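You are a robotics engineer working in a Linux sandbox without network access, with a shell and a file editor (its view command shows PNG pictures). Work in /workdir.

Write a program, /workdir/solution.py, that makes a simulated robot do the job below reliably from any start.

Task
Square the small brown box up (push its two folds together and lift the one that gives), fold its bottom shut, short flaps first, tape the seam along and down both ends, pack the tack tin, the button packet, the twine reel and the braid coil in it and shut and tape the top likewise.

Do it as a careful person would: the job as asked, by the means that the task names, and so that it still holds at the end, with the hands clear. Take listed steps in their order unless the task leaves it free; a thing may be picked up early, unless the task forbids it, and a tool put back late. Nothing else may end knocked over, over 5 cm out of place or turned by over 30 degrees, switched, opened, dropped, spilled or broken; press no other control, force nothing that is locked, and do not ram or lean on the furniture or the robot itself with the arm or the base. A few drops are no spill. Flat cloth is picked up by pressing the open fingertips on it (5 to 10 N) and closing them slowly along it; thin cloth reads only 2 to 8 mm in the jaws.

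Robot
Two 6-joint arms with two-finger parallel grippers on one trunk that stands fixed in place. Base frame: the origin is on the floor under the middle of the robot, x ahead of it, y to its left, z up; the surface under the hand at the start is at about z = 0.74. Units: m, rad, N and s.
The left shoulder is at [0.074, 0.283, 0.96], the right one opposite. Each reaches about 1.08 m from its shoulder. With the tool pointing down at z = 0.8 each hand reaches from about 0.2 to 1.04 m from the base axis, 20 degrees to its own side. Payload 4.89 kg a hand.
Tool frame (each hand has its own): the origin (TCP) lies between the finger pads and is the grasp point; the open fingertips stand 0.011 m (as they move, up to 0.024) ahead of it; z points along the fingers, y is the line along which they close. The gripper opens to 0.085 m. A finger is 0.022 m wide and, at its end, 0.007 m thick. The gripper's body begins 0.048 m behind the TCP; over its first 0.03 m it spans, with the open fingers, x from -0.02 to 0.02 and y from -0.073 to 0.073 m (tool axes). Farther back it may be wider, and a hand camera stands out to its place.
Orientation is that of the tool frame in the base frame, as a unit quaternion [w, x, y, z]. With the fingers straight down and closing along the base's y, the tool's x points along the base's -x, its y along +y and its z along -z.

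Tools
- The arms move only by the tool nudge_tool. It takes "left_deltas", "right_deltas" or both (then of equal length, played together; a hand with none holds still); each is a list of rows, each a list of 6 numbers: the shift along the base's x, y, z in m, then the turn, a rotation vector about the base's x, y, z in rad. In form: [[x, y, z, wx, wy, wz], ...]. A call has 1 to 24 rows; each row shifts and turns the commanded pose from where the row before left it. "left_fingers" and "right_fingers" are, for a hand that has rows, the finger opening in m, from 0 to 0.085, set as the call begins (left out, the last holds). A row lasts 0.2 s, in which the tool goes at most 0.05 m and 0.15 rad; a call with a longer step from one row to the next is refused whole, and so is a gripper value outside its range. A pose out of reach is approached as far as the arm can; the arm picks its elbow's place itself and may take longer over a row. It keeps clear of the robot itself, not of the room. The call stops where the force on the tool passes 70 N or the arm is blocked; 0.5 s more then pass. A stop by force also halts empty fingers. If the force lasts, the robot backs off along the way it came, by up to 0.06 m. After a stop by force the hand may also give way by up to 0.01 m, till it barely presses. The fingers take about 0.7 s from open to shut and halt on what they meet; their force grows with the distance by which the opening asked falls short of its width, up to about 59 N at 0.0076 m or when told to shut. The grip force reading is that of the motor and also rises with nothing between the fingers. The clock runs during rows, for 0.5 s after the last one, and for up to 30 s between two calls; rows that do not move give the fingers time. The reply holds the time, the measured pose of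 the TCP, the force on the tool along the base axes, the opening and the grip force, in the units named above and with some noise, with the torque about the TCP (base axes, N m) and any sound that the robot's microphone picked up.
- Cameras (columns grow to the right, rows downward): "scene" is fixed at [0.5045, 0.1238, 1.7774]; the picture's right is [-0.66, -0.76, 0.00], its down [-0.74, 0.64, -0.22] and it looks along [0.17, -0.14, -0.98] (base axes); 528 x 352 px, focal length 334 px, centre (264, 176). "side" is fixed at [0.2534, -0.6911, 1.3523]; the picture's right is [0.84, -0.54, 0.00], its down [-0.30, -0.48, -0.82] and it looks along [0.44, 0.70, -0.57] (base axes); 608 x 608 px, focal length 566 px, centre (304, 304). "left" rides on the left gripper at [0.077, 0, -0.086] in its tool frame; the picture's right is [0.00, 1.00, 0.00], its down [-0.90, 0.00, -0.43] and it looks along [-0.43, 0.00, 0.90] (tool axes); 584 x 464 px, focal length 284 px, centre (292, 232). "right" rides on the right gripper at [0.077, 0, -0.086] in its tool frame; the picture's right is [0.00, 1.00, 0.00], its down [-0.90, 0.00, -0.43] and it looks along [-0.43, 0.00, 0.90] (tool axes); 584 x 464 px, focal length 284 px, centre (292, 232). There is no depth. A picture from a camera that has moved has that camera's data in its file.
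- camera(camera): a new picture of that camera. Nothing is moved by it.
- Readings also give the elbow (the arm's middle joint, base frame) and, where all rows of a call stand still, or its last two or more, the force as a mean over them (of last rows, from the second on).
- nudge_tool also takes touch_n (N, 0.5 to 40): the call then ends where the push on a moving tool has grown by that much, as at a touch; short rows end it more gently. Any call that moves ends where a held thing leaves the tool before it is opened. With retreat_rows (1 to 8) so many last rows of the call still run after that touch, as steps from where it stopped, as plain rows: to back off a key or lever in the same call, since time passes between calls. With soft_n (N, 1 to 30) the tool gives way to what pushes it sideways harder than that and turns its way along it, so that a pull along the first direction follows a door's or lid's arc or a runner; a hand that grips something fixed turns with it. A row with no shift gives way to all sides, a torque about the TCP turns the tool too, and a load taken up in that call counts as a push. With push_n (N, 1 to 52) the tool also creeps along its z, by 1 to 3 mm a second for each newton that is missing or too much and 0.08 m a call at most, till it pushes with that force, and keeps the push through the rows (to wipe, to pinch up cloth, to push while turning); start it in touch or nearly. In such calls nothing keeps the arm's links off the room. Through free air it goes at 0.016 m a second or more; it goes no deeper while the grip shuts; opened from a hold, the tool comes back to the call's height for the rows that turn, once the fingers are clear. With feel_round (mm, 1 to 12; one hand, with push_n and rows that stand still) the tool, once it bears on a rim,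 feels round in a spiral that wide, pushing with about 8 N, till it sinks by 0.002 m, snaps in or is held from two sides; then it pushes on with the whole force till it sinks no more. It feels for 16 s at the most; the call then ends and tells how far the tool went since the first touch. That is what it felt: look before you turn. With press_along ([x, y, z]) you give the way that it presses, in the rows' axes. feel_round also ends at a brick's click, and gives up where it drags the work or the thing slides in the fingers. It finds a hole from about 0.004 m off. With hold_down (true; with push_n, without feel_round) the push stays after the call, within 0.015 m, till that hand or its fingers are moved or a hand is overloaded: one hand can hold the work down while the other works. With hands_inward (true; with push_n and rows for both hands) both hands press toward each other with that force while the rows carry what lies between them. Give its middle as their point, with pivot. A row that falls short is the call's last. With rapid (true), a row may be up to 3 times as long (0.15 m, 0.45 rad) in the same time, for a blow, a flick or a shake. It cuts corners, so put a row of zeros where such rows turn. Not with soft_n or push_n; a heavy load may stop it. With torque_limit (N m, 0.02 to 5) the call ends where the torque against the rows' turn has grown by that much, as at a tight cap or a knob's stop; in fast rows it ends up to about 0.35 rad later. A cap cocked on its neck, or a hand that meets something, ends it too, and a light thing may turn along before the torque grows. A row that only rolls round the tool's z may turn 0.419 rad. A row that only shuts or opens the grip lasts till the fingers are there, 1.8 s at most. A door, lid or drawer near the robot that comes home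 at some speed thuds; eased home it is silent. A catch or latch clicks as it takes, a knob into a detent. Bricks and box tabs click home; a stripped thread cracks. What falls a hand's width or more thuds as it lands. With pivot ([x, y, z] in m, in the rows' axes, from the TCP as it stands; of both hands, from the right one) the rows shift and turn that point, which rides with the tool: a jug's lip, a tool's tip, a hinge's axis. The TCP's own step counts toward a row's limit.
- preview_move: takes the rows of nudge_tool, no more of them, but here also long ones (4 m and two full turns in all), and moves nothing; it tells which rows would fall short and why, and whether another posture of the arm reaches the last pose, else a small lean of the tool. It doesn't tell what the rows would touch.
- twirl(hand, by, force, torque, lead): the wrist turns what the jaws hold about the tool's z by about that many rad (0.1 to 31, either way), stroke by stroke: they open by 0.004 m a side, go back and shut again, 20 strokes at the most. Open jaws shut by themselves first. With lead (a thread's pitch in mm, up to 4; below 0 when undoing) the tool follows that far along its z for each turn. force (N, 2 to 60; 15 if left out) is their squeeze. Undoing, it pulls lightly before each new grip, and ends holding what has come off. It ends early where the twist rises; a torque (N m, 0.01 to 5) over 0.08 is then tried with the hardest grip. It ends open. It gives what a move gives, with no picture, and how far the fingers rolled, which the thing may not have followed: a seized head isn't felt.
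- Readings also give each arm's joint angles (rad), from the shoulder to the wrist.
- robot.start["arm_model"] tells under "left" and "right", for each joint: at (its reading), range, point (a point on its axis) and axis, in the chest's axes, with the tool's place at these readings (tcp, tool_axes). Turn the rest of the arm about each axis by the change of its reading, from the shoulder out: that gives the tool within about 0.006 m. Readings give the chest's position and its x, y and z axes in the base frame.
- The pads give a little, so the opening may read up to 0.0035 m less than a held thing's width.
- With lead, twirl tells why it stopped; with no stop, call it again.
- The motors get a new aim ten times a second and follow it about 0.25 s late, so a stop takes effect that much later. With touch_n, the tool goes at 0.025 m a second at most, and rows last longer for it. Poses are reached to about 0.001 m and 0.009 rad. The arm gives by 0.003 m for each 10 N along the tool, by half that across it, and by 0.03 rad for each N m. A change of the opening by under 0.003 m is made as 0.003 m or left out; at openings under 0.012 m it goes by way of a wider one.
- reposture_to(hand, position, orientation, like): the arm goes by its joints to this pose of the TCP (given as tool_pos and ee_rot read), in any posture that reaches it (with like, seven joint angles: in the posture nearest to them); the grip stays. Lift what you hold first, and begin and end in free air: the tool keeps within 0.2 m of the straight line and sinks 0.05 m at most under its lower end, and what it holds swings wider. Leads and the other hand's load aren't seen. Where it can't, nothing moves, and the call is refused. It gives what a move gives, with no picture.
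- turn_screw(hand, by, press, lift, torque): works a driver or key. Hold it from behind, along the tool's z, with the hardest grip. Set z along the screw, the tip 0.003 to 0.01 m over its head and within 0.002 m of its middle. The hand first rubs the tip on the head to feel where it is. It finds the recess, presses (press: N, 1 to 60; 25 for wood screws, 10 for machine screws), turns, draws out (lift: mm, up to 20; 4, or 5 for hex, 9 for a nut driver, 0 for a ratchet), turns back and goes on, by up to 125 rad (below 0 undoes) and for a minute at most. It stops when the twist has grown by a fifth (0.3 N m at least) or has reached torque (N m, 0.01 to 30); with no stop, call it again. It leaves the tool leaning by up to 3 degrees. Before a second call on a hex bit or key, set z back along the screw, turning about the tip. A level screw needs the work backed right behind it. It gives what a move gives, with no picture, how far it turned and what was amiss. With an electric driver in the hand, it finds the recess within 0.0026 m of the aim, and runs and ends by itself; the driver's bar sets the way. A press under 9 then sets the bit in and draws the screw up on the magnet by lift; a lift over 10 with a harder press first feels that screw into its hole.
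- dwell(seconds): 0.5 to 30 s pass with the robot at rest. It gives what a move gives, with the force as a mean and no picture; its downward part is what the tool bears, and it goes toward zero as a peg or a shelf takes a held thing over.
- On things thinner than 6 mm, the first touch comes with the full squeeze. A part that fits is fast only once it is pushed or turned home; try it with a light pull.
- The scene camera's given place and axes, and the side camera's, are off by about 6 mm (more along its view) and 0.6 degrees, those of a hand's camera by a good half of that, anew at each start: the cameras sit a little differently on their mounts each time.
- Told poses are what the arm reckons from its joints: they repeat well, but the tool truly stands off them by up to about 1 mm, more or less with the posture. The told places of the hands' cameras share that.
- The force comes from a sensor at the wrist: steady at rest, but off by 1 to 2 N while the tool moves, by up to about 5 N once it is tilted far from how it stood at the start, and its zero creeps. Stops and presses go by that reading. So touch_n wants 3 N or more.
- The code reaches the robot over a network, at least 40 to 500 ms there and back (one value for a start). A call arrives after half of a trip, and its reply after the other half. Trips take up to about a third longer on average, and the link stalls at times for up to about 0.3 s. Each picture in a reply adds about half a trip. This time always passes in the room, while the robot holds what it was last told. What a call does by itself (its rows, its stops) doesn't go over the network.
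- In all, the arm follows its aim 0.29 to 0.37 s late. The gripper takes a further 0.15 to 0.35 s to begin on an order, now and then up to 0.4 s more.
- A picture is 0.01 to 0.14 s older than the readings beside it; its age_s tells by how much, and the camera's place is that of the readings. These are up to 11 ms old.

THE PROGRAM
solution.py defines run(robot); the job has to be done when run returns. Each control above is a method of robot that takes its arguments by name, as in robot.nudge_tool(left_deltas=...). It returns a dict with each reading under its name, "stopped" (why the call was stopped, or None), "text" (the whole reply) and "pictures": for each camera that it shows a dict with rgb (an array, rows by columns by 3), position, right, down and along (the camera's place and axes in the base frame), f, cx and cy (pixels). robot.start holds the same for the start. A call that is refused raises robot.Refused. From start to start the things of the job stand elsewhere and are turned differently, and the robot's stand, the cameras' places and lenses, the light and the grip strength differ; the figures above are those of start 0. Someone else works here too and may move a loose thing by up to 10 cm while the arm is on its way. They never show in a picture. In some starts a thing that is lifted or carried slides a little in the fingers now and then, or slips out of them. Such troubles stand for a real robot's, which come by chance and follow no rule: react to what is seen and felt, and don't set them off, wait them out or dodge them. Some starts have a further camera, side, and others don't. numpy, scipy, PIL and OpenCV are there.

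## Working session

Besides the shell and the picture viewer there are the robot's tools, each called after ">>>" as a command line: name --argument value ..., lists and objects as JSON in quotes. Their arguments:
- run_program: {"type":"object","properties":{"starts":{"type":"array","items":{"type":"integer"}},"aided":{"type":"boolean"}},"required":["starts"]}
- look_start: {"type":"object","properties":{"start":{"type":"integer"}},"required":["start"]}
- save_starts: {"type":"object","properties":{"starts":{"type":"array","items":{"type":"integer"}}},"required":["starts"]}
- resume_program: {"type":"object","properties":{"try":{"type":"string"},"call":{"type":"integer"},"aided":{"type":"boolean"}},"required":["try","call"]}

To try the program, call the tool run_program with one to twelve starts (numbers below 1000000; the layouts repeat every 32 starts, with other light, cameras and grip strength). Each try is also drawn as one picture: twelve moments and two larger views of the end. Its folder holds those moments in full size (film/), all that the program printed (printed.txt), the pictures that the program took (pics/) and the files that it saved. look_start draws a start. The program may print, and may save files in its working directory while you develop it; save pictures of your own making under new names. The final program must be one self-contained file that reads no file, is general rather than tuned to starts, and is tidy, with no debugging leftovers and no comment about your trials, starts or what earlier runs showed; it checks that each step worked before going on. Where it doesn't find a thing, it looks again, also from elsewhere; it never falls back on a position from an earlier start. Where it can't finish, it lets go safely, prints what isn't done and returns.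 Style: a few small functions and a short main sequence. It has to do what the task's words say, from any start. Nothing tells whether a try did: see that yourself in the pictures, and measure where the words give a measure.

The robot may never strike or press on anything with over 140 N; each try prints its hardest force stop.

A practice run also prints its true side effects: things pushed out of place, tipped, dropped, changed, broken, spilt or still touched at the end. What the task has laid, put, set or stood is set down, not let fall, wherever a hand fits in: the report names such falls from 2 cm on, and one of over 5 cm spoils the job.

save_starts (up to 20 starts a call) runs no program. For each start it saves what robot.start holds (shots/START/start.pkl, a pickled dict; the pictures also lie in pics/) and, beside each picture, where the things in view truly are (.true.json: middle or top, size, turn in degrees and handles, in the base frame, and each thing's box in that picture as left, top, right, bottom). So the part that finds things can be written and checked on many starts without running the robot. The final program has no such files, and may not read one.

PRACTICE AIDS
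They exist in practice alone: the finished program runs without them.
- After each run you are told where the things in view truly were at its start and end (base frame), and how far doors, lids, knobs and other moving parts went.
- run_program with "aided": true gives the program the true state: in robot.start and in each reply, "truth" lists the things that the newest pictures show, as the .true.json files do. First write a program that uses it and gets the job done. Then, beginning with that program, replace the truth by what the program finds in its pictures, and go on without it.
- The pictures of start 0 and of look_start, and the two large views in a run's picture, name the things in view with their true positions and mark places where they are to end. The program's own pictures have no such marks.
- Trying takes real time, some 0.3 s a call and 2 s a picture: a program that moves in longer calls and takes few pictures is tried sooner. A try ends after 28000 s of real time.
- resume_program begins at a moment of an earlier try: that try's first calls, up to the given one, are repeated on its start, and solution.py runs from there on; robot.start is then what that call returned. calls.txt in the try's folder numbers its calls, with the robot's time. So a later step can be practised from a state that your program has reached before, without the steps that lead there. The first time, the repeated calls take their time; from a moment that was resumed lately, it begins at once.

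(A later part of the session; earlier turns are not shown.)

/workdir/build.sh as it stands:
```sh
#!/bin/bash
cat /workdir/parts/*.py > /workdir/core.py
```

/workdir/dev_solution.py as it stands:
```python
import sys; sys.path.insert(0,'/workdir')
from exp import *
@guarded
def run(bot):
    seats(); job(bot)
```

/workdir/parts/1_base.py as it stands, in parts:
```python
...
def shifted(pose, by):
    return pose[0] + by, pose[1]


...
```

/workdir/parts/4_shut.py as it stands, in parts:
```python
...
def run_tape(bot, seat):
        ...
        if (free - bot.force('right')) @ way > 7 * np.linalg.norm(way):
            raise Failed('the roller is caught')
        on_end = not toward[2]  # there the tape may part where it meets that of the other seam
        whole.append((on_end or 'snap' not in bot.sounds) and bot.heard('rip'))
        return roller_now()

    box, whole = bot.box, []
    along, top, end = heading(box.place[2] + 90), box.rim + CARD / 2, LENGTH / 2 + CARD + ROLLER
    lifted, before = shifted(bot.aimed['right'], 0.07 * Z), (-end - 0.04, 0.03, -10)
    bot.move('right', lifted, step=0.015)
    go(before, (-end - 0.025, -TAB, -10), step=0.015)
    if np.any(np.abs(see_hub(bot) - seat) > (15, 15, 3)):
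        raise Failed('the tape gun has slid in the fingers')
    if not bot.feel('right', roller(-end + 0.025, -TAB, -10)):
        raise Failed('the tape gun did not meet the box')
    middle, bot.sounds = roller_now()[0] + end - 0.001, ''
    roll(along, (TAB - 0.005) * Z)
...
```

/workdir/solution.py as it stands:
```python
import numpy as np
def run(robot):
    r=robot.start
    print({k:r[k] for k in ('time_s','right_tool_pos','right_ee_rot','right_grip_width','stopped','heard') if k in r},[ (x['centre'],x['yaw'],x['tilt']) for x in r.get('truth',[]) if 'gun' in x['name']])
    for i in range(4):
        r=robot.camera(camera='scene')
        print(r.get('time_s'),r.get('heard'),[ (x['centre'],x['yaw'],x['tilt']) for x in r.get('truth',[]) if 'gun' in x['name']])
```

```bash
cd /workdir && sed -i 's/^for lift,oy,oz in .*/for lift,oy,oz in ((0.169,.04,.03),(0.169,.04,.05),(0.15,.05,.06)):/' clr.py && python3 clr.py && python3 - <<'E'
def sub(f,a,b):
    s=open(f).read(); assert s.count(a)==1,(f,a,s.count(a)); open(f,'w').write(s.replace(a,b))
f='parts/4_shut.py'
sub(f,'''shifted(bot.aimed['right'], 0.07 * Z), (-end - 0.04, 0.03, -10)''','''shifted(bot.aimed['right'], (top - 0.03) * Z), (-end - 0.04, 0.05, -10)''')
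E
./build.sh; cp dev_solution.py solution.py
```

```text
0.169 0.04 0.03 0.687 23/174 22/174 21/174 23/174 23/174 22/174 24/174 23/174 22/174 23/174 23/174 22/174 24/174 23/174 22/174
0.169 0.04 0.05 0.695 40/175 25/174 39/175 41/175 29/174 39/175 41/175 41/175 40/175 41/175 29/174 39/175 41/175 40/175 40/175
0.15 0.05 0.06 0.709 32/156 13/156 39/157 38/156 19/156 45/157 50/156 33/156 46/157 36/156 18/156 45/157 50/156 33/156 45/157
```

>>> run_program --starts '[346,340]' --aided true

```text
start 346: the program ran to its end; ended at 1176 s after 420 calls; force stops 0; side effects: none; picture: runs/059_start346/film.png
truly, at the start (base frame, m): small brown box middle [0.775, -0.21, 0.748], turned -90.0 degrees; tack tin middle [0.748, 0.149, 0.761], turned 38.0 degrees; small brown box inside top [0.733, -0.21, 0.819], turned -90.0 degrees; button packet middle [0.722, 0.042, 0.761], turned 167.0 degrees; twine reel middle [0.852, -0.014, 0.765], turned 87.0 degrees; braid coil middle [0.917, 0.091, 0.758], turned -51.0 degrees; small brown box back bottom flap middle [0.691, -0.35, 0.757], turned to 0.0 degrees (shut 90.0, open 0.0); small brown box front bottom flap middle [0.691, -0.21, 0.748], turned to 0.0 degrees (shut 90.0, open 0.0); small brown box left bottom flap middle [0.695, -0.18, 0.754], turned to 0.0 degrees (shut 90.0, open 0.0); small brown box back wall middle [0.775, -0.35, 0.757], turned to 178.0 degrees (shut 90.0, open 0.0); packing board middle [0.78, -0.28, 0.743], turned -90.0 degrees; small brown box left wall middle [0.775, -0.18, 0.754], turned to 2.0 degrees (shut 90.0, open 0.0); small brown box back top flap middle [0.859, -0.35, 0.757], turned to 0.0 degrees (shut 90.0, open 0.0); red tape gun middle [0.778,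 -0.605, 0.775], turned 0.0 degrees
truly, at the end (base frame, m): small brown box middle [0.667, -0.292, 0.796], turned 149.0 degrees; tack tin middle [0.693, -0.255, 0.764], turned 7.0 degrees; small brown box inside top [0.704, -0.231, 0.754], turned 149.0 degrees; button packet middle [0.724, -0.201, 0.768], turned -31.0 degrees; twine reel middle [0.691, -0.257, 0.798], turned 51.0 degrees; braid coil middle [0.724, -0.201, 0.796], turned 82.0 degrees; small brown box front top flap middle [0.685, -0.262, 0.844], turned to 90.3 degrees (shut 90.0, open 0.0); small brown box right top flap middle [0.646, -0.196, 0.84], turned to 90.0 degrees (shut 90.0, open 0.0); small brown box left top flap middle [0.76, -0.264, 0.84], turned to 90.0 degrees (shut 90.0, open 0.0); small brown box back top flap middle [0.721, -0.198, 0.844], turned to 90.3 degrees (shut 90.0, open 0.0); yellow air stapler magazine slide middle [0.664, 0.618, 0.762], slid to 0.0 (shut 0.0, open 0.11); small brown box right wall middle [0.615, -0.178, 0.796], turned to 89.1 degrees (shut 90.0, open 0.0); small brown box front bottom flap middle [0.685, -0.262, 0.748], turned to 90.0 degrees (shut 90.0, open 0.0); small brown box left wall middle [0.791, -0.282, 0.796], turned to 89.1 degrees (shut 90.0, open 0.0)
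truly, parts that move: small brown box back bottom flap turns from 90 (shut) to 0 (open) degrees: 0 at the start, -1.8 to 90.3 on the way, 90 at the end; small brown box front bottom flap turns from 90 (shut) to 0 (open) degrees: 0 at the start, 0 to 90.3 on the way, 90 at the end; small brown box left bottom flap turns from 90 (shut) to 0 (open) degrees: 0 at the start, 0 to 143 on the way, 89.7 at the end; small brown box back wall turns from 90 (shut) to 0 (open) degrees: 178 at the start, 45 to 178 on the way, 90.9 at the end; small brown box left wall turns from 90 (shut) to 0 (open) degrees: 2 at the start, 2 to 135 on the way, 89.1 at the end; small brown box back top flap turns from 90 (shut) to 0 (open) degrees: 0 at the start, -88.2 to 90.3 on the way, 90.3 at the end; yellow air stapler magazine slide slides from 0 (shut) to 110 (open) mm: 0 at the start, 0 to 0 on the way, 0 at the end; small brown box front top flap turns from 90 (shut) to 0 (open) degrees: 0 at the start, -92.3 to 90.3 on the way, 90.3 at the end
Trouble: it slipped out of the fingers
Trouble: the tape gun has slid in the fingers

start 340: the program ran to its end; ended at 1071 s after 380 calls; force stops 0; side effects: none; picture: runs/059_start340/film.png
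truly, at the start (base frame, m): small brown box middle [0.812, -0.179, 0.748], turned -100.0 degrees; tack tin middle [0.7, 0.207, 0.761], turned 19.0 degrees; small brown box inside top [0.771, -0.172, 0.819], turned -100.0 degrees; button packet middle [0.672, 0.036, 0.761], turned -7.0 degrees; twine reel middle [0.953, 0.039, 0.765], turned 124.0 degrees; braid coil middle [0.935, 0.136, 0.758], turned -124.0 degrees; small brown box back bottom flap middle [0.705, -0.302, 0.757], turned to 0.0 degrees (shut 90.0, open 0.0); small brown box right bottom flap middle [0.703, -0.332, 0.75], turned to -0.0 degrees (shut 90.0, open 0.0); small brown box front bottom flap middle [0.73, -0.164, 0.748], turned to 0.0 degrees (shut 90.0, open 0.0); small brown box left bottom flap middle [0.739, -0.135, 0.754], turned to 0.0 degrees (shut 90.0, open 0.0); small brown box back wall middle [0.787, -0.317, 0.757], turned to 178.0 degrees (shut 90.0, open 0.0); small brown box right wall middle [0.782, -0.347, 0.75], turned to 2.0 degrees (shut 90.0, open 0.0); packing board middle [0.83, -0.23, 0.743], turned -90.0 degrees; small brown box left wall middle [0.817, -0.149, 0.754], turned to 2.0 degrees (shut 90.0, open 0.0); small brown box back top flap middle [0.87, -0.332, 0.757], turned to 0.0 degrees (shut 90.0, open 0.0); small brown box right top flap middle [0.861, -0.361, 0.75], turned to -0.0 degrees (shut 90.0, open 0.0)
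truly, at the end (base frame, m): small brown box middle [0.715, -0.264, 0.796], turned 150.0 degrees; tack tin middle [0.74, -0.225, 0.764], turned -12.0 degrees; small brown box inside top [0.751, -0.202, 0.754], turned 150.0 degrees; button packet middle [0.772, -0.167, 0.768], turned 150.0 degrees; twine reel middle [0.737, -0.226, 0.798], turned 87.0 degrees; braid coil middle [0.771, -0.168, 0.796], turned 12.0 degrees; small brown box front top flap middle [0.733, -0.233, 0.844], turned to 90.3 degrees (shut 90.0, open 0.0); small brown box right top flap middle [0.693, -0.168, 0.84], turned to 90.0 degrees (shut 90.0, open 0.0); small brown box left top flap middle [0.807, -0.235, 0.84], turned to 90.0 degrees (shut 90.0, open 0.0)
truly, parts that move: small brown box back bottom flap turns from 90 (shut) to 0 (open) degrees: 0 at the start, -2 to 90.4 on the way, 90 at the end; small brown box right bottom flap turns from 90 (shut) to 0 (open) degrees: -0 at the start, -0 to 145.4 on the way, 89.7 at the end; small brown box front bottom flap turns from 90 (shut) to 0 (open) degrees: 0 at the start, 0 to 90.3 on the way, 90 at the end; small brown box left bottom flap turns from 90 (shut) to 0 (open) degrees: 0 at the start, 0 to 142.3 on the way, 89.7 at the end; small brown box back wall turns from 90 (shut) to 0 (open) degrees: 178 at the start, 45 to 178 on the way, 90.7 at the end; small brown box right wall turns from 90 (shut) to 0 (open) degrees: 2 at the start, 2 to 135 on the way, 89.3 at the end; small brown box left wall turns from 90 (shut) to 0 (open) degrees: 2 at the start, 2 to 135 on the way, 89.3 at the end; small brown box back top flap turns from 90 (shut) to 0 (open) degrees: 0 at the start, -89.9 to 90.3 on the way, 90.3 at the end
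```

```bash
cd /workdir && python3 ev.py 059; grep -n -E "run_tape|roll|!!" runs/059_start346/log.txt | grep -E "run_tape|!!" | cut -c1-130 | sed 's/ gun\[.*//' | tail -62 | grep -v '|l' | head -60
```

```text
059_start340 calls 380 last step 14  tin[-2 25 18]/0 packet[ -1 -41  22]/0 reel[ 0 28 52]/0 coil[  0 -39  50]/0 gun [-4  0  0] 0 box [0.751, -0.202] 150.0
059_start346 calls 420 last step 14  tin[-3 26 18]/0 packet[ -2 -36  22]/0 reel[-2 29 52]/0 coil[ -2 -36  50]/0 gun [3 2 0] 0 box [0.704, -0.231] 149.0
     [s9 L233] it slipped out of the fingers
     [s14 L413] the tape gun has slid in the fingers
148:118 t318 run_tape:847 |r [.837 -.315 1.09] F[5 -4 0] HEARD rip, rip
149:119 t321 run_tape:848 |r [.835 -.313 1.113] F[0 -1 0] HEARD rip
150:120 t322 run_tape:849 |r [.826 -.311 1.113] F[0 0 0]
151:121 t326 run_tape:853 |r [.825 -.311 1.104] F[1 0 8]
152:122 t331 run_tape:853 |r [.747 -.266 1.104] F[0 -1 8] HEARD rip, rip, rip
153:123 t332 run_tape:855 |r [.748 -.266 1.108] F[0 0 0]
159:129 t349 run_tape:858 |r [.582 -.163 1.068] F[2 -1 2]
160:130 t353 run_tape:861 |r [.581 -.164 1.061] F[2 0 9]
161:131 t358 run_tape:861 |r [.497 -.112 1.057] F[3 -2 10] HEARD rip, rip, rip
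162:132 t360 run_tape:862 |r [.479 -.1 1.055] F[2 -2 2]
163:133 t362 run_tape:863 |r [.477 -.101 1.044] F[2 -1 2]
164:134 t366 run_tape:864 |r [.486 -.106 1.044] F[-4 2 2] HEARD rip
165:135 t369 run_tape:864 |r [.488 -.107 1.] F[-5 2 3] HEARD rip
166:136 t371 run_tape:867 |r [.513 -.123 1.021] F[-5 3 0] HEARD snap
167:137 t373 run_tape:870 |r [.49 -.109 1.022] F[1 -1 2]
168:138 t376 run_tape:871 |r [.48 -.102 1.145] F[1 -1 1]
171:141 t388 run_tape:874 |r [.782 -.284 1.153] F[0 0 0]
172:142 t391 run_tape:874 |r [.882 -.344 1.142] F[-1 0 0]
173:143 t396 run_tape:875 |r [.821 -.459 1.061] F[0 0 0]
174:144 t402 run_tape:875 |r [.761 -.575 .979] F[0 -1 -1]
175:145 t405 run_tape:875 |r [.736 -.623 .945] F[1 -1 -1]
233:!! Trouble: it slipped out of the fingers
407:338 t933 run_tape:840 |r [.736 -.624 .879] F[1 -1 -2]
408:339 t939 run_tape:841 |r [.801 -.51 .96] F[0 -1 -1]
409:340 t944 run_tape:841 |r [.865 -.394 1.043] F[-2 -1 0]
410:341 t949 run_tape:841 |r [.879 -.338 .962] F[0 0 1]
413:!! Trouble: the tape gun has slid in the fingers
448:373 t1036 run_tape:840 |r [.734 -.622 .88] F[1 -1 -2]
449:374 t1042 run_tape:841 |r [.8 -.509 .962] F[0 -1 -1]
450:375 t1047 run_tape:841 |r [.864 -.396 1.044] F[0 -1 0]
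451:376 t1052 run_tape:841 |r [.879 -.342 .962] F[-1 -1 1]
454:378 t1055 run_tape:844 |r [.853 -.326 .963] F[1 -1 1] HEARD rip TOUCH
455:379 t1059 run_tape:847 |r [.848 -.323 .963] F[5 -4 0]
456:380 t1063 run_tape:847 |r [.845 -.321 1.022] F[6 -4 0] HEARD rip, snap, rip, rip
457:381 t1066 run_tape:848 |r [.843 -.32 1.044] F[0 0 0] HEARD rip
458:382 t1067 run_tape:849 |r [.835 -.313 1.044] F[0 0 0]
459:383 t1071 run_tape:853 |r [.835 -.314 1.037] F[1 0 8]
460:384 t1076 run_tape:853 |r [.76 -.266 1.037] F[1 -1 8] HEARD rip, rip, rip
461:385 t1077 run_tape:855 |r [.759 -.266 1.041] F[-1 0 0]
467:391 t1093 run_tape:858 |r [.592 -.166 1.001] F[2 -2 2]
468:392 t1097 run_tape:861 |r [.591 -.166 .993] F[1 0 10]
469:393 t1102 run_tape:861 |r [.505 -.113 .991] F[3 -2 11] HEARD rip, rip, rip
470:394 t1105 run_tape:862 |r [.487 -.102 .989] F[2 -1 2]
471:395 t1106 run_tape:863 |r [.487 -.102 .977] F[1 0 2]
472:396 t1110 run_tape:864 |r [.497 -.108 .977] F[-4 2 2] HEARD rip
473:397 t1113 run_tape:864 |r [.498 -.109 .933] F[-4 3 3] HEARD rip, snap, rip
474:398 t1116 run_tape:867 |r [.523 -.124 .954] F[-6 4 1] HEARD rip, snap
475:399 t1118 run_tape:870 |r [.5 -.11 .955] F[1 -1 2]
476:400 t1120 run_tape:871 |r [.49 -.104 1.076] F[1 -1 1]
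479:403 t1133 run_tape:874 |r [.792 -.287 1.085] F[-1 0 0]
480:404 t1135 run_tape:874 |r [.891 -.347 1.074] F[0 0 1]
481:405 t1141 run_tape:875 |r [.827 -.461 .992] F[1 0 0]
482:406 t1147 run_tape:875 |r [.761 -.573 .91] F[1 0 -1]
483:407 t1150 run_tape:875 |r [.734 -.62 .876] F[1 -1 -2]
```

```bash
cd /workdir && ./build.sh && cp core.py solution.py
```

```text
(no output)
```

>>> run_program --starts '[372,375,378,379,381,382,383,367,352,356]'

```text
start 372: the program ran to its end; ended at 1032 s after 399 calls; force stops 0; side effects: none; picture: runs/060_start372/film.png
truly, at the start (base frame, m): small brown box middle [0.812, -0.179, 0.748], turned -100.0 degrees; tack tin middle [0.7, 0.207, 0.761], turned 19.0 degrees; small brown box inside top [0.771, -0.172, 0.819], turned -100.0 degrees; button packet middle [0.672, 0.036, 0.761], turned -7.0 degrees; twine reel middle [0.953, 0.039, 0.765], turned 124.0 degrees; braid coil middle [0.935, 0.136, 0.758], turned -124.0 degrees; small brown box back bottom flap middle [0.705, -0.302, 0.757], turned to 0.0 degrees (shut 90.0, open 0.0); small brown box right bottom flap middle [0.703, -0.332, 0.75], turned to -0.0 degrees (shut 90.0, open 0.0); small brown box back wall middle [0.787, -0.317, 0.757], turned to 178.0 degrees (shut 90.0, open 0.0); small brown box right wall middle [0.782, -0.347, 0.75], turned to 2.0 degrees (shut 90.0, open 0.0); small brown box back top flap middle [0.87, -0.332, 0.757], turned to 0.0 degrees (shut 90.0, open 0.0); small brown box front bottom flap middle [0.73, -0.164, 0.748], turned to 0.0 degrees (shut 90.0, open 0.0); small brown box right top flap middle [0.861, -0.361, 0.75], turned to -0.0 degrees (shut 90.0, open 0.0); packing board middle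 [0.83, -0.23, 0.743], turned -90.0 degrees; small brown box left bottom flap middle [0.739, -0.135, 0.754], turned to 0.0 degrees (shut 90.0, open 0.0); small brown box left wall middle [0.817, -0.149, 0.754], turned to 2.0 degrees (shut 90.0, open 0.0)
truly, at the end (base frame, m): small brown box middle [0.716, -0.264, 0.796], turned 148.0 degrees; tack tin middle [0.738, -0.227, 0.764], turned -12.0 degrees; small brown box inside top [0.754, -0.203, 0.754], turned 148.0 degrees; button packet middle [0.77, -0.17, 0.768], turned 149.0 degrees; twine reel middle [0.736, -0.227, 0.798], turned 85.0 degrees; braid coil middle [0.77, -0.171, 0.796], turned 6.0 degrees; small brown box front top flap middle [0.735, -0.234, 0.844], turned to 90.3 degrees (shut 90.0, open 0.0); small brown box right top flap middle [0.696, -0.166, 0.84], turned to 90.0 degrees (shut 90.0, open 0.0); small brown box left top flap middle [0.808, -0.237, 0.84], turned to 90.0 degrees (shut 90.0, open 0.0)
truly, parts that move: small brown box back bottom flap turns from 90 (shut) to 0 (open) degrees: 0 at the start, -1.9 to 90.3 on the way, 90 at the end; small brown box right bottom flap turns from 90 (shut) to 0 (open) degrees: -0 at the start, -0 to 147.8 on the way, 89.7 at the end; small brown box back wall turns from 90 (shut) to 0 (open) degrees: 178 at the start, 45 to 178 on the way, 92.2 at the end; small brown box right wall turns from 90 (shut) to 0 (open) degrees: 2 at the start, 2 to 135 on the way, 87.8 at the end; small brown box back top flap turns from 90 (shut) to 0 (open) degrees: 0 at the start, -89.3 to 90.3 on the way, 90.3 at the end; small brown box front bottom flap turns from 90 (shut) to 0 (open) degrees: 0 at the start, 0 to 90.3 on the way, 90 at the end; small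 brown box right top flap turns from 90 (shut) to 0 (open) degrees: -0 at the start, -0 to 146.2 on the way, 90 at the end; small brown box left bottom flap turns from 90 (shut) to 0 (open) degrees: 0 at the start, 0 to 146.7 on the way, 89.7 at the end
Trouble: it slipped out of the fingers

start 375: the program ran to its end; ended at 1132 s after 387 calls; force stops 0; side effects: none; picture: runs/060_start375/film.png
truly, at the start (base frame, m): small brown box middle [0.776, -0.116, 0.748], turned -89.0 degrees; tack tin middle [0.648, 0.046, 0.761], turned 125.0 degrees; small brown box inside top [0.734, -0.116, 0.819], turned -89.0 degrees; button packet middle [0.712, 0.223, 0.761], turned -178.0 degrees; twine reel middle [0.859, 0.044, 0.765], turned 123.0 degrees; braid coil middle [0.845, 0.243, 0.758], turned 162.0 degrees; small brown box back bottom flap middle [0.694, -0.256, 0.757], turned to 0.0 degrees (shut 90.0, open 0.0); small brown box back wall middle [0.778, -0.255, 0.757], turned to 178.0 degrees (shut 90.0, open 0.0); small brown box front bottom flap middle [0.693, -0.117, 0.748], turned to 0.0 degrees (shut 90.0, open 0.0); small brown box left bottom flap middle [0.696, -0.086, 0.754], turned to 0.0 degrees (shut 90.0, open 0.0); packing board middle [0.782, -0.186, 0.743], turned -89.0 degrees; small brown box back top flap middle [0.862, -0.254, 0.757], turned to 0.0 degrees (shut 90.0, open 0.0); small brown box left wall middle [0.776, -0.085, 0.754], turned to 2.0 degrees (shut 90.0, open 0.0); red tape gun middle [0.785, -0.51, 0.775], turned 1.0 degrees
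truly, at the end (base frame, m): small brown box middle [0.664, -0.284, 0.796], turned 148.0 degrees; tack tin middle [0.688, -0.244, 0.764], turned 94.0 degrees; small brown box inside top [0.702, -0.223, 0.754], turned 148.0 degrees; button packet middle [0.719, -0.194, 0.768], turned -32.0 degrees; twine reel middle [0.685, -0.249, 0.798], turned 86.0 degrees; braid coil middle [0.721, -0.194, 0.796], turned -66.0 degrees; small brown box front top flap middle [0.683, -0.254, 0.844], turned to 90.3 degrees (shut 90.0, open 0.0); small brown box right top flap middle [0.645, -0.187, 0.84], turned to 90.0 degrees (shut 90.0, open 0.0); small brown box left top flap middle [0.757, -0.257, 0.84], turned to 90.0 degrees (shut 90.0, open 0.0); small brown box back top flap middle [0.719, -0.191, 0.844], turned to 90.3 degrees (shut 90.0, open 0.0); small brown box right wall middle [0.614, -0.169, 0.796], turned to 89.1 degrees (shut 90.0, open 0.0); small brown box front bottom flap middle [0.683, -0.254, 0.748], turned to 90.0 degrees (shut 90.0, open 0.0); small brown box left wall middle [0.788, -0.276, 0.796], turned to 89.1 degrees (shut 90.0, open 0.0)
truly, parts that move: small brown box back bottom flap turns from 90 (shut) to 0 (open) degrees: 0 at the start, -2.5 to 90.3 on the way, 90 at the end; small brown box back wall turns from 90 (shut) to 0 (open) degrees: 178 at the start, 45 to 178 on the way, 90.9 at the end; small brown box front bottom flap turns from 90 (shut) to 0 (open) degrees: 0 at the start, 0 to 90.3 on the way, 90 at the end; small brown box left bottom flap turns from 90 (shut) to 0 (open) degrees: 0 at the start, 0 to 145.7 on the way, 89.7 at the end; small brown box back top flap turns from 90 (shut) to 0 (open) degrees: 0 at the start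, -89.7 to 90.3 on the way, 90.3 at the end; small brown box left wall turns from 90 (shut) to 0 (open) degrees: 2 at the start, 2 to 135 on the way, 89.1 at the end; small brown box front top flap turns from 90 (shut) to 0 (open) degrees: 0 at the start, -93.1 to 90.3 on the way, 90.3 at the end; small brown box left top flap turns from 90 (shut) to 0 (open) degrees: 0 at the start, -4.8 to 145.5 on the way, 90 at the end

start 378: the program ran to its end; ended at 949 s after 365 calls; force stops 0; side effects: none; picture: runs/060_start378/film.png
truly, at the start (base frame, m): small brown box middle [0.775, -0.21, 0.748], turned -90.0 degrees; tack tin middle [0.748, 0.149, 0.761], turned 38.0 degrees; small brown box inside top [0.733, -0.21, 0.819], turned -90.0 degrees; button packet middle [0.722, 0.042, 0.761], turned 167.0 degrees; twine reel middle [0.852, -0.014, 0.765], turned 87.0 degrees; braid coil middle [0.917, 0.091, 0.758], turned -51.0 degrees; small brown box back bottom flap middle [0.691, -0.35, 0.757], turned to 0.0 degrees (shut 90.0, open 0.0); small brown box right bottom flap middle [0.695, -0.38, 0.75], turned to -0.0 degrees (shut 90.0, open 0.0); small brown box back wall middle [0.775, -0.35, 0.757], turned to 178.0 degrees (shut 90.0, open 0.0); small brown box right wall middle [0.775, -0.38, 0.75], turned to 2.0 degrees (shut 90.0, open 0.0); small brown box front bottom flap middle [0.691, -0.21, 0.748], turned to 0.0 degrees (shut 90.0, open 0.0); packing board middle [0.78, -0.28, 0.743], turned -90.0 degrees; small brown box left bottom flap middle [0.695, -0.18, 0.754], turned to 0.0 degrees (shut 90.0, open 0.0); small brown box back top flap middle [0.859, -0.35, 0.757], turned to 0.0 degrees (shut 90.0, open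 0.0); small brown box right top flap middle [0.855, -0.38, 0.75], turned to -0.0 degrees (shut 90.0, open 0.0); small brown box left wall middle [0.775, -0.18, 0.754], turned to 2.0 degrees (shut 90.0, open 0.0)
truly, at the end (base frame, m): small brown box middle [0.665, -0.293, 0.796], turned 151.0 degrees; tack tin middle [0.687, -0.256, 0.764], turned 9.0 degrees; small brown box inside top [0.7, -0.231, 0.754], turned 151.0 degrees; button packet middle [0.715, -0.202, 0.768], turned -29.0 degrees; twine reel middle [0.683, -0.258, 0.798], turned 58.0 degrees; braid coil middle [0.716, -0.198, 0.796], turned 83.0 degrees; small brown box front top flap middle [0.682, -0.262, 0.844], turned to 90.3 degrees (shut 90.0, open 0.0); small brown box right top flap middle [0.642, -0.197, 0.84], turned to 90.0 degrees (shut 90.0, open 0.0); small brown box left top flap middle [0.757, -0.263, 0.84], turned to 90.0 degrees (shut 90.0, open 0.0); small brown box back top flap middle [0.716, -0.198, 0.844], turned to 90.3 degrees (shut 90.0, open 0.0); yellow air stapler magazine slide middle [0.664, 0.618, 0.762], slid to 0.0 (shut 0.0, open 0.11); small brown box right wall middle [0.611, -0.18, 0.796], turned to 89.2 degrees (shut 90.0, open 0.0); yellow air stapler hose coupler middle [0.556, 0.682, 0.762], turned -82.0 degrees; small brown box front bottom flap middle [0.682, -0.262, 0.748], turned to 90.0 degrees (shut 90.0, open 0.0); small brown box left wall middle [0.788, -0.28, 0.796], turned to 89.2 degrees (shut 90.0, open 0.0)
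truly, parts that move: small brown box back bottom flap turns from 90 (shut) to 0 (open) degrees: 0 at the start, -1.9 to 90.3 on the way, 90 at the end; small brown box right bottom flap turns from 90 (shut) to 0 (open) degrees: -0 at the start, -0 to 142.4 on the way, 89.7 at the end; small brown box back wall turns from 90 (shut) to 0 (open) degrees: 178 at the start, 45 to 178 on the way, 90.8 at the end; small brown box right wall turns from 90 (shut) to 0 (open) degrees: 2 at the start, 2 to 135 on the way, 89.2 at the end; small brown box front bottom flap turns from 90 (shut) to 0 (open) degrees: 0 at the start, 0 to 90.3 on the way, 90 at the end; small brown box left bottom flap turns from 90 (shut) to 0 (open) degrees: 0 at the start, 0 to 145 on the way, 89.7 at the end; small brown box back top flap turns from 90 (shut) to 0 (open) degrees: 0 at the start, -89.9 to 90.3 on the way, 90.3 at the end; small brown box right top flap turns from 90 (shut) to 0 (open) degrees: -0 at the start, -0 to 144.7 on the way, 90 at the end

start 379: the program ran to its end; ended at 1149 s after 415 calls; force stops 0; side effects: none; picture: runs/060_start379/film.png
truly, at the start (base frame, m): small brown box middle [0.767, -0.23, 0.748], turned -90.0 degrees; tack tin middle [0.755, -0.034, 0.761], turned 107.0 degrees; small brown box inside top [0.725, -0.23, 0.819], turned -90.0 degrees; button packet middle [0.771, 0.115, 0.761], turned 74.0 degrees; twine reel middle [0.882, -0.094, 0.765], turned -100.0 degrees; braid coil middle [0.884, 0.078, 0.758], turned -66.0 degrees; small brown box back bottom flap middle [0.684, -0.37, 0.757], turned to 0.0 degrees (shut 90.0, open 0.0); small brown box front bottom flap middle [0.683, -0.23, 0.748],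 turned to 0.0 degrees (shut 90.0, open 0.0); small brown box back wall middle [0.768, -0.369, 0.757], turned to 178.0 degrees (shut 90.0, open 0.0); small brown box left bottom flap middle [0.687, -0.2, 0.754], turned to 0.0 degrees (shut 90.0, open 0.0); packing board middle [0.772, -0.3, 0.743], turned -90.0 degrees; small brown box left wall middle [0.767, -0.199, 0.754], turned to 2.0 degrees (shut 90.0, open 0.0); small brown box back top flap middle [0.852, -0.369, 0.757], turned to 0.0 degrees (shut 90.0, open 0.0); red tape gun middle [0.773, -0.624, 0.775], turned 0.0 degrees; small brown box front top flap middle [0.851, -0.229, 0.748], turned to 0.0 degrees (shut 90.0, open 0.0); small brown box left top flap middle [0.847, -0.199, 0.754], turned to 0.0 degrees (shut 90.0, open 0.0)
truly, at the end (base frame, m): small brown box middle [0.658, -0.321, 0.796], turned 151.0 degrees; tack tin middle [0.682, -0.28, 0.764], turned 77.0 degrees; small brown box inside top [0.694, -0.258, 0.754], turned 151.0 degrees; button packet middle [0.712, -0.226, 0.768], turned 151.0 degrees; twine reel middle [0.681, -0.284, 0.798], turned -140.0 degrees; braid coil middle [0.71, -0.231, 0.796], turned 69.0 degrees; small brown box front top flap middle [0.676, -0.29, 0.844], turned to 90.3 degrees (shut 90.0, open 0.0); small brown box right top flap middle [0.635, -0.225, 0.84], turned to 90.0 degrees (shut 90.0, open 0.0); small brown box left top flap middle [0.75, -0.291, 0.84], turned to 90.0 degrees (shut 90.0, open 0.0); small brown box back top flap middle [0.71, -0.226, 0.844], turned to 90.3 degrees (shut 90.0, open 0.0); small brown box right wall middle [0.604, -0.208, 0.796], turned to 89.0 degrees (shut 90.0, open 0.0); yellow air stapler magazine slide middle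 [0.664, 0.618, 0.762], slid to 0.0 (shut 0.0, open 0.11); small brown box front bottom flap middle [0.676, -0.29, 0.748], turned to 90.0 degrees (shut 90.0, open 0.0); small brown box left wall middle [0.782, -0.307, 0.796], turned to 89.0 degrees (shut 90.0, open 0.0); small brown box back wall middle [0.727, -0.194, 0.796], turned to 91.0 degrees (shut 90.0, open 0.0)
truly, parts that move: small brown box back bottom flap turns from 90 (shut) to 0 (open) degrees: 0 at the start, -1.8 to 90.3 on the way, 90 at the end; small brown box front bottom flap turns from 90 (shut) to 0 (open) degrees: 0 at the start, 0 to 90.4 on the way, 90 at the end; small brown box back wall turns from 90 (shut) to 0 (open) degrees: 178 at the start, 45 to 178 on the way, 91 at the end; small brown box left bottom flap turns from 90 (shut) to 0 (open) degrees: 0 at the start, 0 to 150.2 on the way, 89.7 at the end; small brown box left wall turns from 90 (shut) to 0 (open) degrees: 2 at the start, 2 to 135 on the way, 89 at the end; small brown box back top flap turns from 90 (shut) to 0 (open) degrees: 0 at the start, -88.4 to 90.3 on the way, 90.3 at the end; small brown box front top flap turns from 90 (shut) to 0 (open) degrees: 0 at the start, -91.1 to 90.3 on the way, 90.3 at the end; small brown box left top flap turns from 90 (shut) to 0 (open) degrees: 0 at the start, -4.3 to 144.2 on the way, 90 at the end
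Trouble: it slipped out of the fingers
Trouble: the twine reel is not in the fingers

start 381: the program ran to its end; ended at 1073 s after 415 calls; force stops 0; side effects: none; picture: runs/060_start381/film.png
truly, at the start (base frame, m): small brown box middle [0.775, -0.16, 0.748], turned -90.0 degrees; tack tin middle [0.678, 0.036, 0.761], turned -157.0 degrees; small brown box inside top [0.733, -0.16, 0.819], turned -90.0 degrees; button packet middle [0.737, 0.191, 0.761], turned 172.0 degrees; twine reel middle [0.894, 0.033, 0.765], turned 123.0 degrees; braid coil middle [0.901, 0.131, 0.758], turned -113.0 degrees; small brown box back bottom flap middle [0.691, -0.3, 0.757], turned to 0.0 degrees (shut 90.0, open 0.0); small brown box right bottom flap middle [0.695, -0.33, 0.75], turned to -0.0 degrees (shut 90.0, open 0.0); small brown box back wall middle [0.775, -0.3, 0.757], turned to 178.0 degrees (shut 90.0, open 0.0); small brown box right wall middle [0.775, -0.33, 0.75], turned to 2.0 degrees (shut 90.0, open 0.0); small brown box front bottom flap middle [0.691, -0.16, 0.748], turned to 0.0 degrees (shut 90.0, open 0.0); small brown box left bottom flap middle [0.695, -0.13, 0.754], turned to 0.0 degrees (shut 90.0, open 0.0); packing board middle [0.78, -0.23, 0.743], turned -90.0 degrees; small brown box left wall middle [0.775, -0.13, 0.754], turned to 2.0 degrees (shut 90.0, open 0.0); small brown box back top flap middle [0.859, -0.3, 0.757], turned to 0.0 degrees (shut 90.0, open 0.0); small brown box right top flap middle [0.855, -0.33, 0.75], turned to -0.0 degrees (shut 90.0, open 0.0)
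truly, at the end (base frame, m): small brown box middle [0.665, -0.262, 0.796], turned 149.0 degrees; tack tin middle [0.692, -0.218, 0.764], turned 172.0 degrees; small brown box inside top [0.702, -0.2, 0.754], turned 149.0 degrees; button packet middle [0.723, -0.171, 0.768], turned -32.0 degrees; twine reel middle [0.687, -0.226, 0.798], turned 81.0 degrees; braid coil middle [0.721, -0.168, 0.796], turned 20.0 degrees; small brown box front top flap middle [0.684, -0.231, 0.844], turned to 90.3 degrees (shut 90.0, open 0.0); small brown box right top flap middle [0.645, -0.165, 0.84], turned to 90.0 degrees (shut 90.0, open 0.0); small brown box left top flap middle [0.757, -0.235, 0.84], turned to 90.0 degrees (shut 90.0, open 0.0); small brown box back top flap middle [0.719, -0.168, 0.844], turned to 90.3 degrees (shut 90.0, open 0.0); yellow air stapler magazine slide middle [0.665, 0.668, 0.762], slid to 0.0 (shut 0.0, open 0.11); small brown box right wall middle [0.614, -0.147, 0.796], turned to 88.7 degrees (shut 90.0, open 0.0); small brown box front bottom flap middle [0.684, -0.231, 0.748], turned to 90.0 degrees (shut 90.0, open 0.0)
truly, parts that move: small brown box back bottom flap turns from 90 (shut) to 0 (open) degrees: 0 at the start, -1.9 to 90.3 on the way, 90 at the end; small brown box right bottom flap turns from 90 (shut) to 0 (open) degrees: -0 at the start, -0 to 143.8 on the way, 89.7 at the end; small brown box back wall turns from 90 (shut) to 0 (open) degrees: 178 at the start, 45 to 178 on the way, 91.3 at the end; small brown box right wall turns from 90 (shut) to 0 (open) degrees: 2 at the start, 2 to 135 on the way, 88.7 at the end; small brown box front bottom flap turns from 90 (shut) to 0 (open) degrees: 0 at the start, 0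 to 90.3 on the way, 90 at the end; small brown box left bottom flap turns from 90 (shut) to 0 (open) degrees: 0 at the start, 0 to 147.2 on the way, 89.7 at the end; small brown box left wall turns from 90 (shut) to 0 (open) degrees: 2 at the start, 2 to 135 on the way, 88.7 at the end; small brown box back top flap turns from 90 (shut) to 0 (open) degrees: 0 at the start, -90 to 90.3 on the way, 90.3 at the end
Trouble: the twine reel is not in the fingers

start 382: the program ran to its end; ended at 1123 s after 400 calls; force stops 0; side effects: none; picture: runs/060_start382/film.png
truly, at the start (base frame, m): small brown box middle [0.825, -0.21, 0.748], turned -90.0 degrees; tack tin middle [0.67, -0.015, 0.761], turned 157.0 degrees; small brown box inside top [0.783, -0.21, 0.819], turned -90.0 degrees; button packet middle [0.712, 0.14, 0.761], turned -92.0 degrees; twine reel middle [0.966, 0.011, 0.765], turned -17.0 degrees; braid coil middle [0.881, -0.056, 0.758], turned -16.0 degrees; small brown box back bottom flap middle [0.741, -0.35, 0.757], turned to 0.0 degrees (shut 90.0, open 0.0); small brown box right bottom flap middle [0.745, -0.38, 0.75], turned to -0.0 degrees (shut 90.0, open 0.0); small brown box back wall middle [0.825, -0.35, 0.757], turned to 178.0 degrees (shut 90.0, open 0.0); small brown box right wall middle [0.825, -0.38, 0.75], turned to 2.0 degrees (shut 90.0, open 0.0); red tape gun middle [0.828, -0.605, 0.775], turned 0.0 degrees; packing board middle [0.83, -0.28, 0.743], turned -90.0 degrees; small brown box front bottom flap middle [0.741, -0.21, 0.748], turned to 0.0 degrees (shut 90.0, open 0.0); small brown box back top flap middle [0.909, -0.35, 0.757], turned to 0.0 degrees (shut 90.0, open 0.0);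 small brown box left bottom flap middle [0.745, -0.18, 0.754], turned to 0.0 degrees (shut 90.0, open 0.0); small brown box left wall middle [0.825, -0.18, 0.754], turned to 2.0 degrees (shut 90.0, open 0.0)
truly, at the end (base frame, m): small brown box middle [0.718, -0.291, 0.796], turned 149.0 degrees; tack tin middle [0.74, -0.254, 0.764], turned 125.0 degrees; small brown box inside top [0.755, -0.229, 0.754], turned 149.0 degrees; button packet middle [0.77, -0.198, 0.768], turned -31.0 degrees; twine reel middle [0.738, -0.255, 0.798], turned -60.0 degrees; braid coil middle [0.772, -0.203, 0.796], turned 133.0 degrees; small brown box front top flap middle [0.736, -0.26, 0.844], turned to 90.3 degrees (shut 90.0, open 0.0); small brown box right top flap middle [0.697, -0.194, 0.84], turned to 90.0 degrees (shut 90.0, open 0.0); small brown box left top flap middle [0.81, -0.263, 0.84], turned to 90.0 degrees (shut 90.0, open 0.0); small brown box right wall middle [0.666, -0.176, 0.796], turned to 88.7 degrees (shut 90.0, open 0.0); yellow air stapler magazine slide middle [0.715, 0.618, 0.762], slid to 0.0 (shut 0.0, open 0.11); small brown box back top flap middle [0.771, -0.197, 0.844], turned to 90.3 degrees (shut 90.0, open 0.0)
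truly, parts that move: small brown box back bottom flap turns from 90 (shut) to 0 (open) degrees: 0 at the start, -1.9 to 90.3 on the way, 90 at the end; small brown box right bottom flap turns from 90 (shut) to 0 (open) degrees: -0 at the start, -0 to 147.8 on the way, 89.7 at the end; small brown box back wall turns from 90 (shut) to 0 (open) degrees: 178 at the start, 45 to 178 on the way, 91.3 at the end; small brown box right wall turns from 90 (shut) to 0 (open) degrees: 2 at the start, 2 to 135 on the way, 88.7 at the end; small brown box front bottom flap turns from 90 (shut) to 0 (open) degrees: 0 at the start, 0 to 90.3 on the way, 90 at the end; small brown box back top flap turns from 90 (shut) to 0 (open) degrees: 0 at the start, -90 to 90.3 on the way, 90.3 at the end; small brown box left bottom flap turns from 90 (shut) to 0 (open) degrees: 0 at the start, 0 to 145.9 on the way, 89.7 at the end; small brown box left wall turns from 90 (shut) to 0 (open) degrees: 2 at the start, 2 to 135 on the way, 88.7 at the end
Trouble: the tape gun has slid in the fingers

start 383: the program ran to its end; ended at 1061 s after 389 calls; force stops 0; side effects: none; picture: runs/060_start383/film.png
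truly, at the start (base frame, m): small brown box middle [0.809, -0.155, 0.748], turned -96.0 degrees; tack tin middle [0.677, 0.192, 0.761], turned -48.0 degrees; small brown box inside top [0.767, -0.151, 0.819], turned -96.0 degrees; button packet middle [0.795, 0.21, 0.761], turned -123.0 degrees; twine reel middle [0.938, 0.036, 0.765], turned 147.0 degrees; braid coil middle [0.912, 0.239, 0.758], turned 93.0 degrees; small brown box back bottom flap middle [0.712, -0.286, 0.757], turned to 0.0 degrees (shut 90.0, open 0.0); small brown box back wall middle [0.795, -0.295, 0.757], turned to 178.0 degrees (shut 90.0, open 0.0); small brown box front bottom flap middle [0.726, -0.147, 0.748], turned to 0.0 degrees (shut 90.0, open 0.0); small brown box left bottom flap middle [0.733, -0.117, 0.754], turned to 0.0 degrees (shut 90.0, open 0.0); small brown box back top flap middle [0.878, -0.303, 0.757], turned to 0.0 degrees (shut 90.0, open 0.0); small brown box left wall middle [0.812, -0.126, 0.754], turned to 2.0 degrees (shut 90.0, open 0.0); packing board middle [0.833, -0.161, 0.743], turned -91.0 degrees; red tape gun middle [0.828, -0.486, 0.775], turned -1.0 degrees; small brown box front top flap middle [0.892, -0.164, 0.748], turned to 0.0 degrees (shut 90.0, open 0.0); small brown box left top flap middle [0.892, -0.134, 0.754], turned to 0.0 degrees (shut 90.0, open 0.0)
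truly, at the end (base frame, m): small brown box middle [0.716, -0.267, 0.796], turned 147.0 degrees; tack tin middle [0.742, -0.229, 0.764], turned -61.0 degrees; small brown box inside top [0.756, -0.207, 0.754], turned 147.0 degrees; button packet middle [0.776, -0.175, 0.768], turned -32.0 degrees; twine reel middle [0.739, -0.23, 0.798], turned 109.0 degrees; braid coil middle [0.772, -0.179, 0.796], turned -136.0 degrees; small brown box front top flap middle [0.736, -0.237, 0.844], turned to 90.3 degrees (shut 90.0, open 0.0); small brown box right top flap middle [0.699, -0.169, 0.84], turned to 90.0 degrees (shut 90.0, open 0.0); small brown box left top flap middle [0.809, -0.243, 0.84], turned to 90.0 degrees (shut 90.0, open 0.0)
truly, parts that move: small brown box back bottom flap turns from 90 (shut) to 0 (open) degrees: 0 at the start, -2 to 90.3 on the way, 90 at the end; small brown box back wall turns from 90 (shut) to 0 (open) degrees: 178 at the start, 45 to 178 on the way, 91.7 at the end; small brown box front bottom flap turns from 90 (shut) to 0 (open) degrees: 0 at the start, 0 to 90.3 on the way, 90 at the end; small brown box left bottom flap turns from 90 (shut) to 0 (open) degrees: 0 at the start, 0 to 148.3 on the way, 89.7 at the end; small brown box back top flap turns from 90 (shut) to 0 (open) degrees: 0 at the start, -90.5 to 90.3 on the way, 90.3 at the end; small brown box left wall turns from 90 (shut) to 0 (open) degrees: 2 at the start, 2 to 135 on the way, 88.3 at the end; small brown box front top flap turns from 90 (shut) to 0 (open) degrees: 0 at the start, -93.3 to 90.3 on the way, 90.3 at the end; small brown box left top flap turns from 90 (shut) to 0 (open) degrees: 0 at the start, -4.9 to 142.9 on the way, 90 at the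 end

start 367: the program ran to its end; ended at 1115 s after 396 calls; force stops 0; side effects: none; picture: runs/060_start367/film.png
truly, at the start (base frame, m): tack tin middle [0.852, 0.205, 0.761], turned 100.0 degrees; small brown box inside top [0.828, -0.169, 0.819], turned -89.0 degrees; button packet middle [0.799, 0.072, 0.761], turned -11.0 degrees; twine reel middle [0.966, -0.015, 0.765], turned 124.0 degrees; braid coil middle [0.939, 0.147, 0.758], turned -104.0 degrees; small brown box front bottom flap middle [0.786, -0.17, 0.748], turned to 0.0 degrees (shut 90.0, open 0.0); small brown box back bottom flap middle [0.788, -0.31, 0.757], turned to 0.0 degrees (shut 90.0, open 0.0); small brown box left bottom flap middle [0.789, -0.14, 0.754], turned to 0.0 degrees (shut 90.0, open 0.0); small brown box right bottom flap middle [0.793, -0.34, 0.75], turned to -0.0 degrees (shut 90.0, open 0.0)
truly, at the end (base frame, m): small brown box middle [0.76, -0.262, 0.796], turned 149.0 degrees; tack tin middle [0.779, -0.226, 0.764], turned 84.0 degrees; small brown box inside top [0.797, -0.201, 0.754], turned 149.0 degrees; button packet middle [0.811, -0.172, 0.768], turned 150.0 degrees; twine reel middle [0.78, -0.227, 0.798], turned 88.0 degrees; braid coil middle [0.811, -0.167, 0.796], turned 32.0 degrees; small brown box front top flap middle [0.778, -0.232, 0.844], turned to 90.3 degrees (shut 90.0, open 0.0); small brown box right top flap middle [0.739, -0.166, 0.84], turned to 90.0 degrees (shut 90.0, open 0.0)
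truly, parts that move: small brown box front bottom flap turns from 90 (shut) to 0 (open) degrees: 0 at the start, 0 to 90.3 on the way, 90 at the end; small brown box back bottom flap turns from 90 (shut) to 0 (open) degrees: 0 at the start, -2.1 to 90.3 on the way, 90 at the end; small brown box left bottom flap turns from 90 (shut) to 0 (open) degrees: 0 at the start, 0 to 146.2 on the way, 89.7 at the end; small brown box right bottom flap turns from 90 (shut) to 0 (open) degrees: -0 at the start, -0 to 144.9 on the way, 89.7 at the end; small brown box back wall turns from 90 (shut) to 0 (open) degrees: 178 at the start, 45 to 178 on the way, 91.1 at the end; small brown box right wall turns from 90 (shut) to 0 (open) degrees: 2 at the start, 2 to 135 on the way, 88.9 at the end; small brown box left wall turns from 90 (shut) to 0 (open) degrees: 2 at the start, 2 to 135 on the way, 88.9 at the end; small brown box back top flap turns from 90 (shut) to 0 (open) degrees: 0 at the start, -87.8 to 90.3 on the way, 90.3 at the end

start 352: the program ran to its end; ended at 1033 s after 393 calls; force stops 0; side effects: none; picture: runs/060_start352/film.png
truly, at the start (base frame, m): small brown box middle [0.697, -0.166, 0.748], turned -85.0 degrees; tack tin middle [0.752, 0.271, 0.759], turned 160.0 degrees; small brown box inside top [0.655, -0.17, 0.819], turned -85.0 degrees; button packet middle [0.626, 0.185, 0.761], turned -21.0 degrees; twine reel middle [0.867, 0.123, 0.765], turned 83.0 degrees; braid coil middle [0.79, 0.18, 0.758], turned -90.0 degrees; small brown box front bottom flap middle [0.614, -0.173, 0.748], turned to 0.0 degrees (shut 90.0, open 0.0); small brown box left bottom flap middle [0.615, -0.143, 0.754], turned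 to 0.0 degrees (shut 90.0, open 0.0); small brown box back bottom flap middle [0.625, -0.313, 0.757], turned to 0.0 degrees (shut 90.0, open 0.0); small brown box right bottom flap middle [0.631, -0.342, 0.75], turned to -0.0 degrees (shut 90.0, open 0.0); small brown box left wall middle [0.695, -0.136, 0.754], turned to 2.0 degrees (shut 90.0, open 0.0); small brown box back wall middle [0.709, -0.306, 0.757], turned to 178.0 degrees (shut 90.0, open 0.0); packing board middle [0.73, -0.18, 0.743], turned -90.0 degrees; small brown box right wall middle [0.711, -0.336, 0.75], turned to 2.0 degrees (shut 90.0, open 0.0); small brown box left top flap middle [0.775, -0.13, 0.754], turned to 0.0 degrees (shut 90.0, open 0.0); small brown box front top flap middle [0.781, -0.16, 0.748], turned to 0.0 degrees (shut 90.0, open 0.0)
truly, at the end (base frame, m): small brown box middle [0.632, -0.278, 0.796], turned 150.0 degrees; tack tin middle [0.656, -0.238, 0.764], turned 113.0 degrees; small brown box inside top [0.668, -0.216, 0.754], turned 150.0 degrees; button packet middle [0.686, -0.186, 0.768], turned 150.0 degrees; twine reel middle [0.653, -0.244, 0.798], turned 42.0 degrees; braid coil middle [0.686, -0.184, 0.796], turned 47.0 degrees; small brown box front top flap middle [0.65, -0.247, 0.844], turned to 90.3 degrees (shut 90.0, open 0.0); small brown box right top flap middle [0.611, -0.182, 0.84], turned to 90.0 degrees (shut 90.0, open 0.0); small brown box left top flap middle [0.725, -0.249, 0.84], turned to 90.0 degrees (shut 90.0, open 0.0); small brown box back top flap middle [0.685, -0.184, 0.844], turned to 90.3 degrees (shut 90.0, open 0.0); red tape gun middle [0.732, -0.507, 0.775], turned -1.0 degrees; small brown box right wall middle [0.58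, -0.164, 0.796], turned to 89.4 degrees (shut 90.0, open 0.0); small brown box left wall middle [0.756, -0.266, 0.796], turned to 89.4 degrees (shut 90.0, open 0.0); small brown box front bottom flap middle [0.65, -0.247, 0.748], turned to 90.0 degrees (shut 90.0, open 0.0)
truly, parts that move: small brown box front bottom flap turns from 90 (shut) to 0 (open) degrees: 0 at the start, 0 to 90.3 on the way, 90 at the end; small brown box left bottom flap turns from 90 (shut) to 0 (open) degrees: 0 at the start, 0 to 145.5 on the way, 89.7 at the end; small brown box back bottom flap turns from 90 (shut) to 0 (open) degrees: 0 at the start, -1.8 to 90.3 on the way, 90 at the end; small brown box right bottom flap turns from 90 (shut) to 0 (open) degrees: -0 at the start, -0 to 144.1 on the way, 89.7 at the end; small brown box left wall turns from 90 (shut) to 0 (open) degrees: 2 at the start, 2 to 135 on the way, 89.4 at the end; small brown box back wall turns from 90 (shut) to 0 (open) degrees: 178 at the start, 45 to 178 on the way, 90.6 at the end; small brown box right wall turns from 90 (shut) to 0 (open) degrees: 2 at the start, 2 to 135 on the way, 89.4 at the end; small brown box left top flap turns from 90 (shut) to 0 (open) degrees: 0 at the start, -4.8 to 141 on the way, 90 at the end

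start 356: the program ran to its end; ended at 1048 s after 396 calls; force stops 0; side effects: none; picture: runs/060_start356/film.png
truly, at the start (base frame, m): small brown box middle [0.875, -0.21, 0.748], turned -90.0 degrees; tack tin middle [0.742, -0.05, 0.761], turned -102.0 degrees; small brown box inside top [0.833, -0.21, 0.819], turned -90.0 degrees; button packet middle [0.824, 0.056, 0.761], turned 145.0 degrees; twine reel middle [1.009, -0.025, 0.765], turned -42.0 degrees; braid coil middle [1.039, 0.092, 0.758], turned 128.0 degrees; small brown box back bottom flap middle [0.791, -0.35, 0.757], turned to 0.0 degrees (shut 90.0, open 0.0); small brown box right bottom flap middle [0.795, -0.38, 0.75], turned to -0.0 degrees (shut 90.0, open 0.0); small brown box front bottom flap middle [0.791, -0.21, 0.748], turned to 0.0 degrees (shut 90.0, open 0.0); small brown box left bottom flap middle [0.795, -0.18, 0.754], turned to 0.0 degrees (shut 90.0, open 0.0); small brown box back wall middle [0.875, -0.35, 0.757], turned to 178.0 degrees (shut 90.0, open 0.0)
truly, at the end (base frame, m): small brown box middle [0.767, -0.298, 0.796], turned 148.0 degrees; tack tin middle [0.793, -0.256, 0.764], turned -132.0 degrees; small brown box inside top [0.804, -0.236, 0.754], turned 148.0 degrees; button packet middle [0.826, -0.201, 0.768], turned -32.0 degrees; twine reel middle [0.788, -0.258, 0.798], turned -81.0 degrees; braid coil middle [0.823, -0.206, 0.796], turned -99.0 degrees; small brown box front top flap middle [0.785, -0.267, 0.844], turned to 90.3 degrees (shut 90.0, open 0.0); small brown box right top flap middle [0.747, -0.2, 0.84], turned to 90.0 degrees (shut 90.0, open 0.0)
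truly, parts that move: small brown box back bottom flap turns from 90 (shut) to 0 (open) degrees: 0 at the start, -2.1 to 90.3 on the way, 90 at the end; small brown box right bottom flap turns from 90 (shut) to 0 (open) degrees: -0 at the start, -0 to 144.9 on the way, 89.7 at the end; small brown box front bottom flap turns from 90 (shut) to 0 (open) degrees: 0 at the start, 0 to 90.3 on the way, 90 at the end; small brown box left bottom flap turns from 90 (shut) to 0 (open) degrees: 0 at the start, 0 to 146.3 on the way, 89.7 at the end; small brown box back wall turns from 90 (shut) to 0 (open) degrees: 178 at the start, 45 to 178 on the way, 91.6 at the end; small brown box left wall turns from 90 (shut) to 0 (open) degrees: 2 at the start, 2 to 135 on the way, 88.4 at the end; small brown box back top flap turns from 90 (shut) to 0 (open) degrees: 0 at the start, -88.9 to 90.3 on the way, 90.3 at the end; small brown box front top flap turns from 90 (shut) to 0 (open) degrees: 0 at the start, -93 to 90.3 on the way, 90.3 at the end
```

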